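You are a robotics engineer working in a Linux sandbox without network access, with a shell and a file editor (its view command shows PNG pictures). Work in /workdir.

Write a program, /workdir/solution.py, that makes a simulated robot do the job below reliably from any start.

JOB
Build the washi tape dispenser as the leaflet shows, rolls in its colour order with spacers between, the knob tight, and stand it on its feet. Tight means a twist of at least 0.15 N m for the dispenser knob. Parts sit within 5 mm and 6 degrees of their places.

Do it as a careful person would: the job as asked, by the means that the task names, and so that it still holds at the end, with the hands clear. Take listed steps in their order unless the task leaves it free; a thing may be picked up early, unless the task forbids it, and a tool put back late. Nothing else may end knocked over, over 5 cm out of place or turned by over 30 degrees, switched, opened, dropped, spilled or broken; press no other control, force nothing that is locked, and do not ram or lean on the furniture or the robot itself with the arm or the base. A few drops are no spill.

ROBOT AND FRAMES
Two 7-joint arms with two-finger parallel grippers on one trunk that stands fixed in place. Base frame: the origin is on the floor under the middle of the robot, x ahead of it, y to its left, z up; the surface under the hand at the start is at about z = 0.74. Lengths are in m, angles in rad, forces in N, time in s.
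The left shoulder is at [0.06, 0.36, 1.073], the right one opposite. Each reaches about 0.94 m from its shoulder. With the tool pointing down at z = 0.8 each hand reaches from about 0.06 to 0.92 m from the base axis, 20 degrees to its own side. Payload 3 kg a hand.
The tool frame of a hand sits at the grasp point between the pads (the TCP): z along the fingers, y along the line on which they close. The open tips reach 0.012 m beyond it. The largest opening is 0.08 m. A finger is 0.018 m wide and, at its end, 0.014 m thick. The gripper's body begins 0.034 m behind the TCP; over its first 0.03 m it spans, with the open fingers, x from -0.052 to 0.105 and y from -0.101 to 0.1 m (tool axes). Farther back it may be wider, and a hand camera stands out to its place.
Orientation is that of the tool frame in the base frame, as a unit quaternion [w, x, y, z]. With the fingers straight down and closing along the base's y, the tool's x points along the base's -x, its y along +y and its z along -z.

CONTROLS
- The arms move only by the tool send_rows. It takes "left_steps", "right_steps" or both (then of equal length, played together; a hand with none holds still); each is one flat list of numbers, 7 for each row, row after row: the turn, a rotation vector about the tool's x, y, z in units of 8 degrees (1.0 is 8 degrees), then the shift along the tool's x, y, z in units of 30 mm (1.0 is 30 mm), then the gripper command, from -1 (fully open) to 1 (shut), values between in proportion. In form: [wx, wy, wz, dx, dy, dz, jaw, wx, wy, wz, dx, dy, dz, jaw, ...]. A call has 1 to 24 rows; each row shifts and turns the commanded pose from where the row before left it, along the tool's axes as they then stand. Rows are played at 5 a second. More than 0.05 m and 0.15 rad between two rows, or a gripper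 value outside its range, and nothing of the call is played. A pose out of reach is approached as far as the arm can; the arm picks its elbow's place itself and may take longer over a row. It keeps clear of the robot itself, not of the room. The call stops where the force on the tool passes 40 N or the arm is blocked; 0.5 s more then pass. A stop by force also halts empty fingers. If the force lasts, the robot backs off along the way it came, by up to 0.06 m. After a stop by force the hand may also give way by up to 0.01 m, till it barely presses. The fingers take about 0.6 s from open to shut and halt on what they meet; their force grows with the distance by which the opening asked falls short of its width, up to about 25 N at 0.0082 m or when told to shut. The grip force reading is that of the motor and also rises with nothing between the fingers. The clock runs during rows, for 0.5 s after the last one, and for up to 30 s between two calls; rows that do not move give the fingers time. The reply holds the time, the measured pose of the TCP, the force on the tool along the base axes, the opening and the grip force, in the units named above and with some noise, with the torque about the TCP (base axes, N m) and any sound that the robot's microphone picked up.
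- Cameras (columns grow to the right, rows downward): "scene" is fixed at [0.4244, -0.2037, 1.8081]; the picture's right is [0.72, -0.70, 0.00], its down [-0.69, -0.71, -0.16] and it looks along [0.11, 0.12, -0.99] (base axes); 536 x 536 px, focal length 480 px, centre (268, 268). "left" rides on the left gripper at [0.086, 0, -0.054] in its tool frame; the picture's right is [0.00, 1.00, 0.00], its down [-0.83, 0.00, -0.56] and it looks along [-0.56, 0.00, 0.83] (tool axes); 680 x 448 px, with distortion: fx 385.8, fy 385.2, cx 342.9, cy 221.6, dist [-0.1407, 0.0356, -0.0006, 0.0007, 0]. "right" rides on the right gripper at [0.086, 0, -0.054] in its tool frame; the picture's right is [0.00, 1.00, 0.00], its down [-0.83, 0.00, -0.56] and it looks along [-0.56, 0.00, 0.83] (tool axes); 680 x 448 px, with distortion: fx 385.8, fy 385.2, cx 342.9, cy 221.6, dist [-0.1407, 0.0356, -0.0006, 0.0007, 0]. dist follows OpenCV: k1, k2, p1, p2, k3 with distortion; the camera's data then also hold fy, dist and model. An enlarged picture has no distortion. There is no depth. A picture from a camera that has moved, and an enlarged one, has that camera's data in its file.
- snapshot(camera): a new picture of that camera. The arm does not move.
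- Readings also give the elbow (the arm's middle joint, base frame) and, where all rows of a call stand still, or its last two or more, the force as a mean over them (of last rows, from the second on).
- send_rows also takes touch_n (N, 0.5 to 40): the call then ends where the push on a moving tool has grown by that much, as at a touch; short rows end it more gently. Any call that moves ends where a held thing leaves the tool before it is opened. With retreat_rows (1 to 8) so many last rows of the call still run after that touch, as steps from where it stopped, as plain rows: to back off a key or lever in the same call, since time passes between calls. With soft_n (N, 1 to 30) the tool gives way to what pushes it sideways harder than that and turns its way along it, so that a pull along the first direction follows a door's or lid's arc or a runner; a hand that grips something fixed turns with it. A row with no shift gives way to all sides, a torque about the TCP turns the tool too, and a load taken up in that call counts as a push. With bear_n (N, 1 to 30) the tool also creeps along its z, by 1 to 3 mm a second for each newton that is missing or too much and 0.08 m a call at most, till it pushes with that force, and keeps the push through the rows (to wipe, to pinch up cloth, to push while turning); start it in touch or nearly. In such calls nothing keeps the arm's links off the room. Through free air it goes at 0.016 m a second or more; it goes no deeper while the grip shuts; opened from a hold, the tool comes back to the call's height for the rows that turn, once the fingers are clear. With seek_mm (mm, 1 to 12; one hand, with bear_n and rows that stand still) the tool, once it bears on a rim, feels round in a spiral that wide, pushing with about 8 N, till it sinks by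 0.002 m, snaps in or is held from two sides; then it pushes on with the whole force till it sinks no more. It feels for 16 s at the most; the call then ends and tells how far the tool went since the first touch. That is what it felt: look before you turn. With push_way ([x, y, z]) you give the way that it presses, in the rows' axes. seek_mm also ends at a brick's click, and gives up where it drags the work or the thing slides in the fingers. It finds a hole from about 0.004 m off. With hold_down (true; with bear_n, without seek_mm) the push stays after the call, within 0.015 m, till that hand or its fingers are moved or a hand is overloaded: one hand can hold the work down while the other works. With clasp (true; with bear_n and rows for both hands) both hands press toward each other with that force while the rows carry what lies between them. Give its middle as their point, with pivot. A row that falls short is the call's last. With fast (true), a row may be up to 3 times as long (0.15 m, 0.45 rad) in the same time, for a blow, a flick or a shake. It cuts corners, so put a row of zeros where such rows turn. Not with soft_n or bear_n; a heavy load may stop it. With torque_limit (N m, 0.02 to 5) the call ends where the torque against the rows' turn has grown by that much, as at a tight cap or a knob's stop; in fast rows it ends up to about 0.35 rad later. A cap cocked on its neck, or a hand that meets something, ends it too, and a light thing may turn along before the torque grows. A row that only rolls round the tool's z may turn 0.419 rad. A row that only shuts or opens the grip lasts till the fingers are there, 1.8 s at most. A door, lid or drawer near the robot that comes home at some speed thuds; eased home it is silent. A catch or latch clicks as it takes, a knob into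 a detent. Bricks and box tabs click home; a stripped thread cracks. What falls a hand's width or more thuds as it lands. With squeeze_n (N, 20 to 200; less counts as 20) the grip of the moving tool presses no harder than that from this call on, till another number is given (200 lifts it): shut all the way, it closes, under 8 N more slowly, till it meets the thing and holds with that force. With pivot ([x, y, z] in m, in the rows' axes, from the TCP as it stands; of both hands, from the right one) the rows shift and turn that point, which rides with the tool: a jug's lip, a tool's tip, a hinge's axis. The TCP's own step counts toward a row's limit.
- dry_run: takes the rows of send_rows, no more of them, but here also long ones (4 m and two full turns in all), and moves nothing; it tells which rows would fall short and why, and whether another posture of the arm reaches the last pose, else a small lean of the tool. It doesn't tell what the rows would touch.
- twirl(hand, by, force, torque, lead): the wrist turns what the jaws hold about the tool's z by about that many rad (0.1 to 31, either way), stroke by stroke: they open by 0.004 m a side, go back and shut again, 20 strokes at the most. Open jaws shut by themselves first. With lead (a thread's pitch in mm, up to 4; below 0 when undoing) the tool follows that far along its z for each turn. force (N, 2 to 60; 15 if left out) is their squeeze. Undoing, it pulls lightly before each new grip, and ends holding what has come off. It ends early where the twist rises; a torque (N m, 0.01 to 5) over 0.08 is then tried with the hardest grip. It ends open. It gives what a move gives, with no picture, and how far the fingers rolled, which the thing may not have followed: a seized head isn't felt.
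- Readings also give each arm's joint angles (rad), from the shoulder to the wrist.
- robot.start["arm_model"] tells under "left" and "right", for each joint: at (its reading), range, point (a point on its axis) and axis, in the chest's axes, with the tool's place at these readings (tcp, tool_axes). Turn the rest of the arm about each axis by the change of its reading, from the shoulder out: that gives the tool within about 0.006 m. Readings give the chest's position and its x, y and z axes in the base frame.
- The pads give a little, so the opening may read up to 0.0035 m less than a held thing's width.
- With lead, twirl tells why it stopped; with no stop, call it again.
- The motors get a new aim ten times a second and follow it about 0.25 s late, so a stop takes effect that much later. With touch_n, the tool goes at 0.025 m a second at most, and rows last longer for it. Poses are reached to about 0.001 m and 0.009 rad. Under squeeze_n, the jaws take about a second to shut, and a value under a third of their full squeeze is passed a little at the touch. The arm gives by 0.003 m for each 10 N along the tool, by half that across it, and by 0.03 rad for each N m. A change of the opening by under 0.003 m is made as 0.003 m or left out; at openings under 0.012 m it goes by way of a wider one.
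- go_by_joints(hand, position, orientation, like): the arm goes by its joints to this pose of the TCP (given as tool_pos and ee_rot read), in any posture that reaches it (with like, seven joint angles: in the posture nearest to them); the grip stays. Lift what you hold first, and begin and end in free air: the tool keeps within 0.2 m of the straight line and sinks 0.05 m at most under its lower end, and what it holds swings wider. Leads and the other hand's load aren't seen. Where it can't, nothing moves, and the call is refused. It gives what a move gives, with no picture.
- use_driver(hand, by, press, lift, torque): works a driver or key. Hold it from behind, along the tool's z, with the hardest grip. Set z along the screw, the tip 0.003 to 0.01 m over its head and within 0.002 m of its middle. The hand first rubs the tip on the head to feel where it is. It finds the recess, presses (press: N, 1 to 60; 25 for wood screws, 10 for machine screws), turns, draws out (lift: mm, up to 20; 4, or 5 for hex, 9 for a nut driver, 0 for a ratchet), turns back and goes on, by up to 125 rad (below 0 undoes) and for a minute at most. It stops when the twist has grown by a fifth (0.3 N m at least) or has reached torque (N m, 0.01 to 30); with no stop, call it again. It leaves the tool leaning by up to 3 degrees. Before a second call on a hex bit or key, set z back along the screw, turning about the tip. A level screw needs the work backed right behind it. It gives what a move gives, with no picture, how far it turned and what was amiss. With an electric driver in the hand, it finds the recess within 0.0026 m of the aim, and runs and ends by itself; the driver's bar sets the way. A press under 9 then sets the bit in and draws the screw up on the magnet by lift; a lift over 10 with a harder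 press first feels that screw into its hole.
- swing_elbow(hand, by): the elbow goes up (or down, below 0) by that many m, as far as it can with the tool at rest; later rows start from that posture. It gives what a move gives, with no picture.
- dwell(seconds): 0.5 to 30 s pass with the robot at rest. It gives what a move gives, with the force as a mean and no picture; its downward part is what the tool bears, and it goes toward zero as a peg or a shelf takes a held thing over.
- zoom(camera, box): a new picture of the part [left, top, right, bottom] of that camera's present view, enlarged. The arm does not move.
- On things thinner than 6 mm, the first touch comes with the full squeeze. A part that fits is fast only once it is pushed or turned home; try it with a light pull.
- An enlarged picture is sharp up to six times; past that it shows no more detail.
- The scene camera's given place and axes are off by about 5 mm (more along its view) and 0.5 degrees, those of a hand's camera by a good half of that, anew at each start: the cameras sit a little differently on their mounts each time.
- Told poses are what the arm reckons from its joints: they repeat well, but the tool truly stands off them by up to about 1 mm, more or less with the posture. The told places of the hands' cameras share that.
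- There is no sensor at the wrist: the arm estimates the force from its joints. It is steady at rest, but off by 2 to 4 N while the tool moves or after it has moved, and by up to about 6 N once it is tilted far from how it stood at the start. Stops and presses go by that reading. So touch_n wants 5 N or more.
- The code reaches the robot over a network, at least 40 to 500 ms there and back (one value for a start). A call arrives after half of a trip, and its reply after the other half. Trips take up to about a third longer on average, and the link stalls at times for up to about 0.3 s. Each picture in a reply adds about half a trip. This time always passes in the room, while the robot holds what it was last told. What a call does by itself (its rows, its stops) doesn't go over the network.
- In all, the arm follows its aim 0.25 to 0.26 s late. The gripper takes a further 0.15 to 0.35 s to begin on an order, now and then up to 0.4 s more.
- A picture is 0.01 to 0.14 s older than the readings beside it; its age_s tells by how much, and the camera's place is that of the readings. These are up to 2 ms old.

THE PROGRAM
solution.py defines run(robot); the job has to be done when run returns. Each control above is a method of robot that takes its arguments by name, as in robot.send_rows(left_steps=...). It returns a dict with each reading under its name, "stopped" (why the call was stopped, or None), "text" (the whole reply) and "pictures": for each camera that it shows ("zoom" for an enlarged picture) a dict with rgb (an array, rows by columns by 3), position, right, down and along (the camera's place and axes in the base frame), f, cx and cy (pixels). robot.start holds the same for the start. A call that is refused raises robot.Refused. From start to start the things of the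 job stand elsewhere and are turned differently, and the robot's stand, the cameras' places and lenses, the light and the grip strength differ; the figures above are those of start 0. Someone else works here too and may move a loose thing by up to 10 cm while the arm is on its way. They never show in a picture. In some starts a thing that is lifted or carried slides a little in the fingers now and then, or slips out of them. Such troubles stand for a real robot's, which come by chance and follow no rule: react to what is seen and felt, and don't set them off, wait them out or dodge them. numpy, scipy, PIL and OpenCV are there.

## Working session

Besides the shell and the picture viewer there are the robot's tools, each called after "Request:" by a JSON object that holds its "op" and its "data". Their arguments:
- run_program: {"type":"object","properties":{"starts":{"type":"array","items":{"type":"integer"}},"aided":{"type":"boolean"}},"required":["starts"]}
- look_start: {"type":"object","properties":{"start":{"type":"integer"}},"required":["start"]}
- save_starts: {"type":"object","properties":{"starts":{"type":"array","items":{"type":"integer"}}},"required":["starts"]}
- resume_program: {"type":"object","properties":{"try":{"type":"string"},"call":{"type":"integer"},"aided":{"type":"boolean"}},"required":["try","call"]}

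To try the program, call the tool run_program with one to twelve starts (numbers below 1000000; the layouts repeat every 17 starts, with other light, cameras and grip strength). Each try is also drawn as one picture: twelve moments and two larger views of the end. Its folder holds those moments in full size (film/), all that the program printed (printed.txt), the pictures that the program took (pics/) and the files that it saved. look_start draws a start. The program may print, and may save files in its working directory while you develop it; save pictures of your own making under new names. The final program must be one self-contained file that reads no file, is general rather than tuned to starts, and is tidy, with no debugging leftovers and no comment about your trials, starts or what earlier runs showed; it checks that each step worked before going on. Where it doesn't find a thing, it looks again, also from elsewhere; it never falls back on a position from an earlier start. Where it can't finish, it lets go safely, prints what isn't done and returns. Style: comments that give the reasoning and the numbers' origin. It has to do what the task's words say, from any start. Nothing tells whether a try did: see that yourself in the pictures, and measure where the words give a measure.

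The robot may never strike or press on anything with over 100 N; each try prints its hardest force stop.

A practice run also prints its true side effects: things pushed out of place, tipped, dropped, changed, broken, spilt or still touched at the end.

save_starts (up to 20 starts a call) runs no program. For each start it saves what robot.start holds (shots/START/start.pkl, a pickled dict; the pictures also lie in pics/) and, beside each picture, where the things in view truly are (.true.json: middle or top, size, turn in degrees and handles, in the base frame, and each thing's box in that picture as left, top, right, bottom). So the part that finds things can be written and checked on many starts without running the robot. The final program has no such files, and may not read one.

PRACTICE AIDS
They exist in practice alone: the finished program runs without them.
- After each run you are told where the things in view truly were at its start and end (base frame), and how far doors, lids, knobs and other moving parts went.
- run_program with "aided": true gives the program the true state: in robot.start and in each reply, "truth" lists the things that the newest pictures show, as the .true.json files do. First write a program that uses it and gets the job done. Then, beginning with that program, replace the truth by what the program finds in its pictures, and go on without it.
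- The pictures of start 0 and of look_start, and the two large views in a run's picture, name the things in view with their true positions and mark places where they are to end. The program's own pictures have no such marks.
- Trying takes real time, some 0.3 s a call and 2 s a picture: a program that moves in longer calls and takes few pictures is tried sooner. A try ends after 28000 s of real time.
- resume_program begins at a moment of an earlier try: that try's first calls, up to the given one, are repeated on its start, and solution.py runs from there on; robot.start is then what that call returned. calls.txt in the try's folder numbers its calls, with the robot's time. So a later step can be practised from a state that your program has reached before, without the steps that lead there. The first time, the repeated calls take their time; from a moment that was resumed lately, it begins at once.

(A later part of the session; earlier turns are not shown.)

View /workdir/view/t3.png

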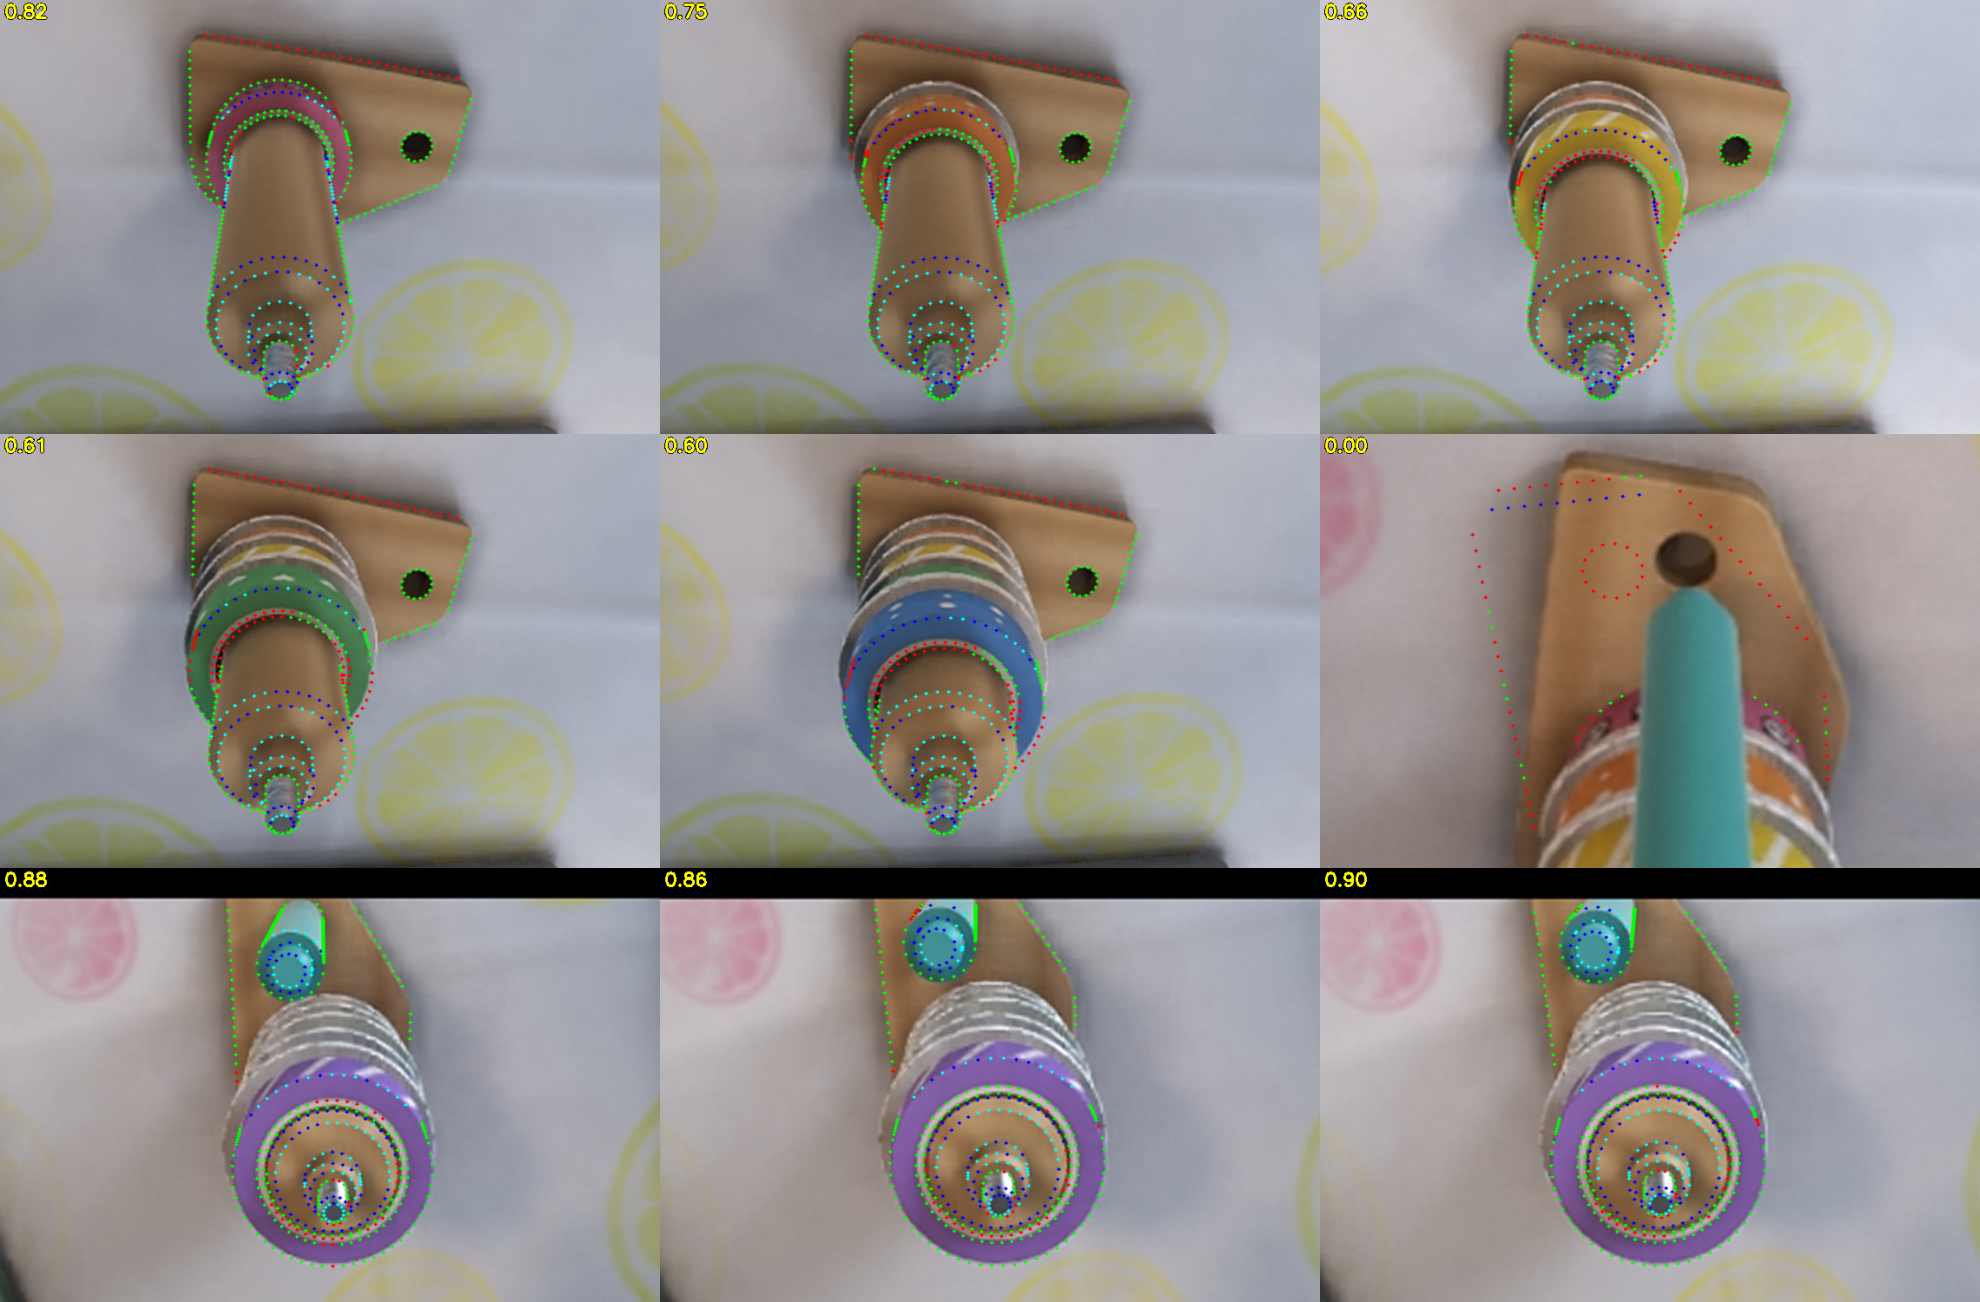

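```bash
cd /workdir && ls && wc -l src/*.py && cat mk.sh && cat src/a_geometry.py src/b_shapes.py
```

```text
dev
mk.sh
pics
runs
shots
solution.py
src
start0
view
  110 src/a_geometry.py
  194 src/b_shapes.py
  262 src/c_vision.py
  218 src/d_arm.py
  724 src/e_job.py
   87 src/z_dev.py
 1595 total
#!/bin/bash
# mk.sh final | mk.sh [try call]
cd /workdir
if [ "$1" = final ]; then cat src/[a-y]_*.py > solution.py
else cat src/[a-z]_*.py > solution.py; [ -n "$1" ] && echo "REPLAY = ('$1', $2)" >> solution.py; fi
python -c "import ast;ast.parse(open('solution.py').read())" && wc -l solution.py
"""Builds the washi tape dispenser axle up, tightens its knob and stands it on its feet.

Every part is found by fitting its known outline to the pictures of the hand cameras. Before a
part goes on, both the part in the fingers and its seat are measured with the same camera, so
that slides in the grip, moved things and most of the arm's own error drop out.
"""
import copy
import itertools

import cv2
import numpy as np
from scipy.optimize import least_squares
from scipy.spatial.transform import Rotation

MM = 0.001
DEG = np.pi / 180
UP = np.array([0.0, 0.0, 1.0])
TABLE = 0.74  # each arm measures the real height and shifts its own frame to match this


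class Failure(Exception):
    """A step cannot be completed."""


# ---------------------------------------------------------------------------------- geometry

def frame(position=(0, 0, 0), rotation=np.eye(3)):
    pose = np.eye(4)
    pose[:3, :3], pose[:3, 3] = rotation, position
    return pose


def rotation_by(vector):
    return Rotation.from_rotvec(np.asarray(vector, float)).as_matrix()


def rotation_vector(rotation):
    return Rotation.from_matrix(rotation).as_rotvec()


def inverse(pose):
    return frame(-pose[:3, :3].T @ pose[:3, 3], pose[:3, :3].T)


def apply(pose, points):
    return np.asarray(points) @ pose[:3, :3].T + pose[:3, 3]


def nudge(six):
    """The pose for a shift (first three numbers) and a rotation vector (last three)."""
    return frame(six[:3], rotation_by(six[3:]))


def upright(position, yaw=0.0):
    return frame(position, rotation_by(UP * yaw))


def raised(pose, height):
    return frame(UP * height) @ pose


def turned(pose, point, vector):
    """The pose after a turn by a rotation vector about a point, both in the base frame."""
    return frame(point, rotation_by(vector)) @ frame(-np.asarray(point)) @ pose


def level(angle):
    return np.array([np.cos(angle), np.sin(angle), 0.0])


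def bearing(vector):
    return np.arctan2(vector[1], vector[0])


def wrap(angle):
    return (angle + np.pi) % (2 * np.pi) - np.pi


def span(a, b):
    """Distance on the table between two points."""
    return np.hypot(a[0] - b[0], a[1] - b[1])


def turn_onto(a, b):
    """The shortest rotation vector that takes the unit vector a to b."""
    axis = np.cross(a, b)
    sine = np.linalg.norm(axis)
    return axis / max(sine, 1e-9) * np.arctan2(sine, a @ b)


def discrepancy(a, b):
    """How far two poses differ (m); a turn counts by what it does at 0.1 m."""
    return (np.linalg.norm(a[:3, 3] - b[:3, 3])
            + 0.1 * np.linalg.norm(rotation_vector(a[:3, :3].T @ b[:3, :3])))


def tilt_of(pose):
    return np.arccos(np.clip(pose[2, 2], -1, 1))


def pointing_down(heading, lean=0.0, roll=0.0):
    """Tool axes with the camera looking toward the heading; lean swings the tips that way."""
    return (rotation_by(UP * heading) @ rotation_by([0, -lean, 0]) @ rotation_by([roll, 0, 0])
            @ np.diag([-1.0, 1.0, -1.0]))


def heading_of(tool):
    return bearing(tool[:3, 1]) - np.pi / 2


# ------------------------------------------------------------------------------------ shapes

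def circle(radius, centre=(0, 0)):
    """Points (m) and outward normals of a circle given in mm."""
    angles = np.linspace(0, 2 * np.pi, int(np.clip(3 * radius, 14, 56)), endpoint=False)
    normals = np.column_stack([np.cos(angles), np.sin(angles), 0 * angles])
    return (radius * normals + [*centre, 0]) * MM, normals


def polygon(corners):
    """Points (m) and outward normals along an outline given anticlockwise in mm."""
    corners = np.column_stack([corners, np.zeros(len(corners))])
    points, normals = [], []
    for a, b in zip(corners, np.roll(corners, -1, axis=0)):
        length = np.linalg.norm(b - a)
        clear = min(0.3, 4 / length)  # the real corners are rounded
        for share in np.linspace(clear, 1 - clear, int(np.clip(length / 3, 2, 40))):
            points.append((a + share * (b - a)) * MM)
            normals.append(np.cross(b - a, UP) / length)
    return np.array(points), np.array(normals)


class Solid:
    """A convex prism along z, in mm: round for a radius, else with the given corners.

    A chamfer is a prism of its smaller radius; only the rim at its free end is a real edge.
    """

    def __init__(self, outline, low, high, colour=None, holes=(), chamfer=None):
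        self.radius = outline * MM if np.isscalar(outline) else None
        self.centre = np.zeros(3)
        self.rim, self.normals = circle(outline) if self.radius else polygon(outline)
        self.low, self.high, self.colour, self.chamfer = low * MM, high * MM, colour, chamfer
        self.holes = [circle(*hole) for hole in holes]
        sides = np.unique(self.normals.round(6), axis=0, return_index=True)[1]
        self.planes = np.vstack([self.normals[sides], UP, -UP])
        self.limits = np.r_[(self.rim * self.normals).sum(1)[sides], self.high, -self.low]

    def shifted(self, offset):
        other, flat = copy.copy(self), offset * [1, 1, 0]
        other.centre, other.rim = self.centre + flat, self.rim + flat
        other.low, other.high = self.low + offset[2], self.high + offset[2]
        other.holes = [(points + flat, normals) for points, normals in self.holes]
        other.limits = self.limits + self.planes @ offset
        return other

    def hides(self, points, eye, margin):
        """Which points' lines of sight pass through this solid, grown by the margin."""
        rate = (eye - points) @ self.planes.T + 1e-12
        crossing = (self.limits + margin - points @ self.planes.T) / rate
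        return np.where(rate < 0, crossing, 0).max(1) < np.where(rate > 0, crossing, 1).min(1)

    def caps(self, eye):
        """The height of each end and whether its face is turned to the eye."""
        caps = {"low": (self.low, eye[2] < self.low), "high": (self.high, eye[2] > self.high)}
        return [caps[self.chamfer]] if self.chamfer else caps.values()

    def edges(self, eye, creases):
        """Yields the edges that the eye sees: points, directions and the way out of the solid.
        A crease, between an end and a wall that are both in sight, shows only in some light."""
        across = ((eye - self.rim) * self.normals).sum(1)
        # The wall has to look 8 mrad (3 pixels) high, or its two edges run together.
        distinct = (self.high - self.low) * across > 0.008 * np.sum((eye - UP * self.high) ** 2)
        for height, open_to_view in self.caps(eye):
            keep = ((across > 0) != open_to_view) | ((across > 0) & bool(self.chamfer))
            keep |= distinct & open_to_view & creases
            yield self.rim[keep] + UP * height, np.cross(UP, self.normals[keep]), self.normals[keep]
            if open_to_view:
                for points, normals in self.holes:
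                    yield points + UP * height, np.cross(UP, normals), -normals
        if self.radius and not self.chamfer:
            count = int(np.clip((self.high - self.low) / (2 * MM), 1, 40))
            axis = self.centre + UP * np.linspace(self.low, self.high, count + 2)[1:-1, None]
            opening = np.arccos(self.radius / max(span(eye, self.centre), self.radius))
            for side in (-opening, opening):
                outward = np.tile(level(bearing(eye - self.centre) + side), (count, 1))
                yield axis + self.radius * outward, np.tile(UP, (count, 1)), outward

    def paint(self, eye):
        """Points that show the colour: near the rim of an open end and on the facing wall."""
        wall = self.rim[self.normals @ level(bearing(eye - self.centre)) > 0.7][::2]
        face = 0.88 * self.rim[::2] + 0.12 * self.centre
        count = int(np.clip((self.high - self.low) / (7 * MM), 0, 8))
        points = [wall + UP * z for z in np.linspace(self.low, self.high, count + 2)[1:-1]]
        points += [face + UP * z for z, open_to_view in self.caps(eye) if open_to_view]
        return np.vstack(points + [wall[:0]])


class Shape:
    """A rigid thing. Its solids are fitted to pictures; its covers only hide them.

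    middle is the point (mm) about which searches turn it. core holds points round that middle
    which show its colour whichever way the thing is turned on the table.
    """

    def __init__(self, solids, covers=(), middle=(0, 0, 0), core=None):
        self.solids, self.covers = list(solids), list(covers)
        self.middle, self.core = np.array(middle) * MM, core
        colours = {solid.colour for solid in self.solids} - {None}
        self.colour = colours.pop() if len(colours) == 1 else None
        self.coaxial = [solid for solid in self.solids if solid.radius and not solid.centre.any()]
        self.round = self.coaxial == self.solids
        self.cloud = np.vstack([solid.rim + UP * height for solid in self.solids
                                for height in np.linspace(solid.low, solid.high, 4)])
        self.size = np.linalg.norm(self.cloud - self.middle, axis=1).max()

    def unhidden(self, points, eye):
        return ~(hidden(points, eye, self.solids, -0.4 * MM) | hidden(points, eye, self.covers, MM))

    def edges(self, pose, eye, sure):
        """The edges in sight; if sure, only those that part one colour from another."""
        eye, pieces = apply(inverse(pose), eye), []
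        for solid in self.solids:
            alike = [other for other in self.solids
                     if sure and other is not solid and other.colour == solid.colour]
            for piece in solid.edges(eye, creases=not sure):
                backed = hidden(piece[0], 2 * piece[0] - eye, alike, -0.4 * MM)
                pieces.append([part[~backed] for part in piece])
        points, *vectors = (np.vstack(part) for part in zip(*pieces))
        keep = self.unhidden(points, eye)
        return apply(pose, points[keep]), *(vector[keep] @ pose[:3, :3].T for vector in vectors)

    def paint(self, pose, eye):
        """The colours in sight, each with the points that should show it."""
        eye = apply(inverse(pose), eye)
        for colour in {solid.colour for solid in self.solids} - {None}:
            points = np.vstack([s.paint(eye) for s in self.solids if s.colour == colour])
            yield colour, apply(pose, points[self.unhidden(points, eye)])

    def behind(self, covers):
        return Shape(self.solids, self.covers + covers, self.middle / MM, self.core)


def shifted(solids, offset):
    return [solid.shifted(offset) for solid in solids]


def hidden(points, eye, solids, margin):
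    """Which points lie behind any of the solids."""
    result = np.zeros(len(points), bool)
    for solid in solids:
        result |= solid.hides(points, eye, margin)
    return result


def ring_core(radius, height):
    return circle(radius)[0][::4] + UP * height * MM


def rod_core(low, high):
    return np.linspace(low, high, 8)[:, None] * UP * MM


# All sizes are in mm and were measured on the parts in calibrated pictures. A part's frame has
# its origin under its own axis. On both plates x points away from the rail, y away from the foot.
PLATE = [(-57, -30), (32, -30), (28, 6.2), (26.5, 12.2), (23.2, 17.9), (18.2, 22.4),
         (12.2, 25.1), (6.1, 26), (-20, 26), (-57, 2)]
FOOT = 30 * MM  # from the axle to the plates' flat edge
RAIL_HOLE = (-44, -8)
BASE = Solid(PLATE, 0.4, 8.6, "wood", holes=[(5, RAIL_HOLE)])  # 9 thick, with eased edges
COLUMN = Solid(14.45, 9, 114, "wood")
AXLE_TOP = [Solid(12.45, 114, 116, "wood", chamfer="high"),
            Solid(6, 116, 123.4, "wood"), Solid(4.85, 123.4, 124.9, "wood", chamfer="high"),
            Solid(3, 124.9, 134.6), Solid(2, 134.6, 135.8, chamfer="high")]
AXLE_HEIGHT = 136 * MM
AXLE = Shape([COLUMN, BASE, *AXLE_TOP], core=rod_core(25, 105))
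# The leaflet's order, from the base plate up.
COLOUR_ORDER = ("pink", "orange", "yellow", "green", "blue", "purple")
# The two circles on a roll's face are the edges of its white core.
ROLLS = {colour: Shape([Solid(22.05, 0, 15, colour, holes=[(16.65,), (15.2,)])],
                       middle=(0, 0, 7.5), core=ring_core(19, 15)) for colour in COLOUR_ORDER}
SPACER = Shape([Solid(25, 0, 3, "white", holes=[(15.15,)])],
               middle=(0, 0, 1.5), core=ring_core(20, 3))
RAIL = Shape([Solid(6.5, 8, 115, "teal"),
              Solid(4.2, 1.2, 8, "teal"), Solid(3, 0, 1.2, "teal", chamfer="low"),
              Solid(4.2, 115, 121.8, "teal"), Solid(3, 121.8, 123, "teal", chamfer="high")],
             middle=(0, 0, 61.5), core=rod_core(50, 105))
SIDE = Shape([Solid(PLATE, 0.3, 8.8, "wood", holes=[(6.75,), (5, RAIL_HOLE)])],
             middle=(-10, -2, 4.5), core=ring_core(21, 9) + [-10 * MM, -2 * MM, 0])
KNOB = Shape([Solid(14.55, 1.7, 15.5, "pink"), Solid(12.2, 15.5, 18.3, "pink", chamfer="high")],
             middle=(0, 0, 9), core=np.vstack([ring_core(5, 18), ring_core(11, 18)]))
TRAY_HALF, TRAY_FLOOR, PEDESTAL = 135 * MM, 4 * MM, 12 * MM
TRAY = Shape([Solid([(-135, -135), (135, -135), (135, 135), (-135, 135)], 0, 12)])
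TRAY_RIM = Shape([Solid([(-h, -h), (h, -h), (h, h), (-h, h)], 0, 12) for h in (124, 129, 134)])
# The rail's block and the spacers' pedestals, with heights from the table.
STANDS = {RAIL: Shape([Solid(19, 0, 35)]), SPACER: Shape([Solid(20, 0, 12)])}
RAIL_IN_BLOCK = RAIL.behind(shifted(STANDS[RAIL].solids, -8 * MM * UP))

# Hue and its half width in degrees, then the least and greatest saturation, after white balance.
COLOURS = {"pink": (340, 18, 0.25, 1), "orange": (24, 11, 0.5, 1), "yellow": (48, 11, 0.42, 1),
           "green": (135, 27, 0.27, 1), "blue": (213, 17, 0.3, 1), "purple": (272, 24, 0.2, 1),
           "teal": (179, 17, 0.3, 1), "wood": (31, 14, 0.22, 0.72), "white": (0, 180, 0, 0.2)}
```

```bash
cd /workdir && cat src/c_vision.py
```

```text
# ------------------------------------------------------------------------------------ vision

class View:
    """One picture, with the poses of tool and camera. blockers are what stands in its way,
    as pairs of solids and their pose."""

    def __init__(self, picture, tool, mount, gains, blockers):
        self.picture, self.tool, self.blockers = picture, tool, list(blockers)
        self.camera = tool @ mount
        self.eye = self.camera[:3, 3]
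        image = cv2.GaussianBlur((picture["rgb"] * gains).astype(np.float32), (0, 0), 0.8)
        self.extent = np.array(image.shape[1::-1])
        self.hsv = cv2.cvtColor(image, cv2.COLOR_RGB2HSV)
        # Shadows change brightness alone, so for edges it counts less than colour.
        self.image = image - 0.6 * image.mean(2, keepdims=True)
        self.maps = {}

    def pixels(self, points):
        return project(self.picture, self.camera, points)

    def pixel_size(self, point):
        return np.linalg.norm(point - self.eye) / self.picture["f"]

    def inside(self, pixels):
        return ((pixels > 2) & (pixels < self.extent - 3)).all(-1)

    def shows(self, points):
        shown = self.inside(self.pixels(points))
        for solids, pose in self.blockers:
            back = inverse(pose)
            shown &= ~hidden(apply(back, points), apply(back, self.eye), solids, MM)
        return shown

    def read(self, values, pixels):
        """A map's values at these pixels, zero outside the picture."""
        column, row = np.moveaxis(np.clip(pixels + 0.5, 0, self.extent - 1).astype(int), -1, 0)
        return values[row, column] * self.inside(pixels)

    def colour(self, name):
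        if name not in self.maps:
            hue, width, least, most = COLOURS[name]
            h, s, v = np.moveaxis(self.hsv, -1, 0)
            self.maps[name] = ((abs((h - hue + 180) % 360 - 180) <= width) & (s >= least)
                               & (s <= most) & (v > (90 if name == "white" else 20)))
        return self.maps[name]

    def orientation(self, blur):
        """Edge directions as complex numbers of twice the angle, near 1 in size on any clear
        edge, so that neither the light nor the background's colour decides a match."""
        if blur not in self.maps:
            slope = slopes(self.image, blur)
            self.maps[blur] = (slope ** 2).sum(-1) / ((abs(slope) ** 2).sum(-1) + 150)
        return self.maps[blur]

    def border(self, colour, blur):
        """The direction in which a colour ends, as complex numbers."""
        if (colour, blur) not in self.maps:
            self.maps[colour, blur] = -slopes(self.colour(colour).astype(np.float32), blur)
        return self.maps[colour, blur]

    def outline(self, shape, pose, sure=False):
        """The shape's edge points that are in sight, their outward normals in the picture as
        complex numbers, and the share of the whole outline that they make up."""
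        points, *vectors = shape.edges(pose, self.eye, sure)
        keep = self.shows(points)
        points = points[keep]
        along, outward = ((self.pixels(points + 0.1 * MM * vector[keep]) - self.pixels(points))
                          @ [1, 1j] for vector in vectors)
        normals = 1j * along / (abs(along) + 1e-12)
        normals *= np.where((outward * normals.conj()).real < 0, -1, 1)
        return points, normals, keep.sum() / max(len(keep), 1)

    def colour_share(self, shape, pose, shifts=np.zeros((1, 1, 3))):
        hits = [self.read(self.colour(colour), self.pixels(points[self.shows(points)] + shifts))
                for colour, points in shape.paint(pose, self.eye)]
        hits = np.hstack(hits) if hits else np.zeros((len(shifts), 0))
        return hits.mean(1) if hits.shape[1] > 3 else np.ones(len(shifts))

    def scores(self, shape, pose, shifts, step):
        """How well edges and colour match for each shift of the pose, at a grain of step m."""
        points, normals, seen = self.outline(shape, pose)
        if seen < 0.25:
            return np.zeros(len(shifts))
        blur = max(1, round(0.45 * step / self.pixel_size(points.mean(0))))
        pixels = self.pixels(points + shifts[:, None])
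        match = self.read(self.orientation(blur), pixels) * normals.conj() ** 2
        if shape.colour:
            match += self.read(self.border(shape.colour, blur), pixels) * normals.conj()
        return (match.real.mean(1) * min(1, seen + 0.3)
                + 0.4 * self.colour_share(shape, pose, shifts[:, None]))

    def nearest_edges(self, points, normals, window):
        """Offsets (pixels) along the normals to the strongest edges, and which ones are clear."""
        steps = np.arange(-window - 1, window + 1.01, 0.5)
        profile = 0
        for aside in (-1.5j, 0, 1.5j):
            line = (self.pixels(points) @ [1, 1j])[:, None] + (steps + aside) * normals[:, None]
            profile = profile + cv2.remap(self.image, np.float32(line.real), np.float32(line.imag),
                                          cv2.INTER_CUBIC) / 3
        slope = np.linalg.norm(profile[:, 2:] - profile[:, :-2], axis=2)
        best = slope[:, 1:-1].argmax(1) + 1
        before, peak, after = (slope[np.arange(len(best)), best + k] for k in (-1, 0, 1))
        between = 0.5 * (before - after) / np.minimum(before - 2 * peak + after, -1e-6)
        clear = (peak > 2) & (peak >= before) & (peak >= after)
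        return steps[best + 1] + 0.5 * np.clip(between, -1, 1), clear

    def quality(self, shape, pose):
        """Share of the visible outline that lies on edges; zero unless the colour is right."""
        points, normals, seen = self.outline(shape, pose, sure=True)
        if seen < 0.35 or len(points) < 12 or self.colour_share(shape, pose)[0] < 0.6:
            return 0.0
        tolerance = max(1.2, 0.5 * MM / self.pixel_size(points.mean(0)))
        offsets, clear = self.nearest_edges(points, normals, tolerance + 1)
        found = self.read(self.orientation(1), self.pixels(points))
        aligned = (found * normals.conj() ** 2).real > 0.7 * abs(found)
        matched = clear & aligned & (abs(offsets) < tolerance)
        return matched.mean()


def slopes(image, blur):
    """Gradients as complex numbers, scaled so that a step reads as its height."""
    image = cv2.GaussianBlur(image, (0, 0), blur)
    return (cv2.Sobel(image, -1, 1, 0) + 1j * cv2.Sobel(image, -1, 0, 1)) * (2.5 * blur / 8)


def project(lens, camera, points):
    local = (np.asarray(points) - camera[:3, 3]) @ camera[:3, :3]
    depth = np.maximum(local[..., 2], 1e-3)
    # The distortion formula folds back far outside the picture.
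    x, y = np.clip(local[..., 0] / depth, -1.5, 1.5), np.clip(local[..., 1] / depth, -1.5, 1.5)
    if "dist" in lens:
        k1, k2, p1, p2, k3 = lens["dist"]
        r2 = x * x + y * y
        radial = 1 + r2 * (k1 + r2 * (k2 + r2 * k3))
        x, y = (x * radial + 2 * p1 * x * y + p2 * (r2 + 2 * x * x),
                y * radial + 2 * p2 * x * y + p1 * (r2 + 2 * y * y))
    return np.stack([lens["f"] * x + lens["cx"], lens.get("fy", lens["f"]) * y + lens["cy"]], -1)


def lattice(reach, step):
    """All points of a grid with this step, out to reach on each axis."""
    axes = [np.linspace(-r, r, 2 * int(np.ceil(r / step)) + 1) for r in reach]
    return np.array(list(itertools.product(*axes)))


def search(view, shape, pose, basis, reach, step):
    """The best pose on a grid of shifts and turns about the basis frame."""
    shifts = lattice(reach[:3], step) @ basis[:3, :3].T
    best, best_score = pose, -np.inf
    for turn in lattice(reach[3:], 1.3 * step / shape.size):
        trial = turned(pose, basis[:3, 3], basis[:3, :3] @ turn)
        # The small cost of a turn settles ties in favour of the expected pose.
        scores = view.scores(shape, trial, shifts, step) - 0.002 * np.linalg.norm(turn)
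        if scores.max() > best_score:
            best, best_score = frame(shifts[scores.argmax()]) @ trial, scores.max()
    return best


def refine(views, shape, pose, basis, spread):
    """Least squares on sub-pixel edges. spread tells for each shift and turn about the basis
    frame how far it may plausibly be from the given pose; zero holds it."""
    free = np.flatnonzero(spread)

    def moved(units):
        six = np.zeros(6)
        six[free] = units * np.asarray(spread)[free]
        return basis @ nudge(six) @ inverse(basis)

    units = np.zeros(len(free))
    for window in (1.2 * MM, 0.8 * MM, 0.55 * MM):
        rates, gaps = [], []
        for view in views:
            points, normals, _ = view.outline(shape, moved(units) @ pose)
            if len(points) < 12:
                continue
            size = view.pixel_size(points.mean(0))
            offsets, clear = view.nearest_edges(points, normals, max(2.0, window / size))
            resting = apply(inverse(moved(units)), points)
            flow = [view.pixels(apply(moved(units + 0.01 * e), resting)) - view.pixels(points)
                    for e in np.eye(len(free))]
            rates.append((np.array(flow) @ [1, 1j] * normals.conj()).real.T[clear] * size / 0.01)
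            gaps.append(offsets[clear] * size)
        if not gaps:
            break
        rates, gaps, change = np.vstack(rates), np.concatenate(gaps), np.zeros(len(free))
        # Errors of neighbouring points go together: an outline is worth about 20 independent
        # points, each good to 0.15 mm.
        worth = 20 * len(views) / max(len(gaps), 20) / (0.15 * MM) ** 2
        for _ in range(6):
            weights = worth / (1 + ((gaps - rates @ change) / (0.3 * window)) ** 2)
            change = np.linalg.solve(rates.T * weights @ rates + np.eye(len(free)),
                                     rates.T * weights @ gaps - units)
        units += change
    return moved(units) @ pose


def locate(view, shape, pose, reach, spread, basis=None):
    """Fits a shape near a pose, coarse to fine. Returns the pose and the quality of the fit.

    reach and spread refer to the basis frame, by default the base axes at the shape's middle.
    """
    basis = frame(apply(pose, shape.middle)) if basis is None else basis
    reach = np.array(reach, float)
    finest = max(MM, 1.5 * view.pixel_size(apply(pose, shape.middle)))
    for step in (3 * finest, finest):
        before = apply(inverse(pose), basis[:3, 3])
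        pose = search(view, shape, pose, basis, reach, step)
        basis = frame(apply(pose, before), basis[:3, :3])
        reach = np.minimum(reach, np.repeat([step, 1.3 * step / shape.size], 3))
    pose = refine([view], shape, pose, basis, spread)
    return pose, view.quality(shape, pose)


def locate_resting(view, shape, pose, reach=10 * MM, turn=8 * DEG, rise=0.4 * MM):
    """Fits a thing that stands level, at about the given height."""
    turns = not (shape.round and abs(pose[2, 2]) > 0.9)
    return locate(view, shape, pose, [reach, reach, 0, 0, 0, turn * turns],
                  [5 * MM, 5 * MM, rise, 0, 0, 5 * DEG * turns])


GOOD_FIT = 0.5  # a wrong place leaves well under half of an outline on edges


def find(view, shape, pose, radius, count=4):
    """All good fits of a resting thing within a radius of the pose, turned any way, best first."""
    step, cell = 3 * MM, 45 * MM
    middle = apply(pose, shape.middle)
    shifts = lattice([radius, radius, 0], step)
    shifts = shifts[view.inside(view.pixels(middle + shifts))]
    scores = np.zeros(len(shifts))
    if shape.core is not None:
        core = apply(pose, shape.core) if abs(pose[2, 2]) > 0.9 else middle[None]
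        scores = view.read(view.colour(shape.colour), view.pixels(core + shifts[:, None])).mean(1)
        shifts, scores = shifts[scores > 0.6], scores[scores > 0.6]
    if abs(pose[2, 2]) > 0.9 and shape.coaxial:
        # Round solids look the same however they are turned, but not from wherever they are seen.
        rounds = Shape(shape.coaxial, shape.covers)
        cells = np.round(shifts / cell) * cell
        for centre in np.unique(cells, axis=0):
            here = (cells == centre).all(1)
            scores[here] = view.scores(rounds, frame(centre) @ pose, shifts[here] - centre, step)
    fits = []
    for _ in range(count):
        if not len(scores):
            break
        best = shifts[scores.argmax()]
        fit, quality = locate_resting(view, shape, frame(best) @ pose, 12 * MM, np.pi, MM)
        if quality > GOOD_FIT and all(span(fit[:3, 3], other[:3, 3]) > 0.02 for other, _ in fits):
            fits.append((fit, quality))
        others = np.linalg.norm(shifts - best, axis=1) > 20 * MM
        shifts, scores = shifts[others], scores[others]
    return sorted(fits, key=lambda fit: -fit[1])


def find_tray(view, middle):
    """Fits a tray's rim, given the middle of the parts that lie on it."""
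    pose = upright([middle[0], middle[1], TABLE])
    pose = search(view, TRAY, pose, pose, [0.07, 0.07, 0, 0, 0, 45 * DEG], 7 * MM)
    pose = search(view, TRAY, pose, pose, [9 * MM, 9 * MM, 0, 0, 0, 3 * DEG], 3 * MM)
    return pose, view.scores(TRAY, pose, np.zeros((1, 3)), 3 * MM)[0] - 0.4
```

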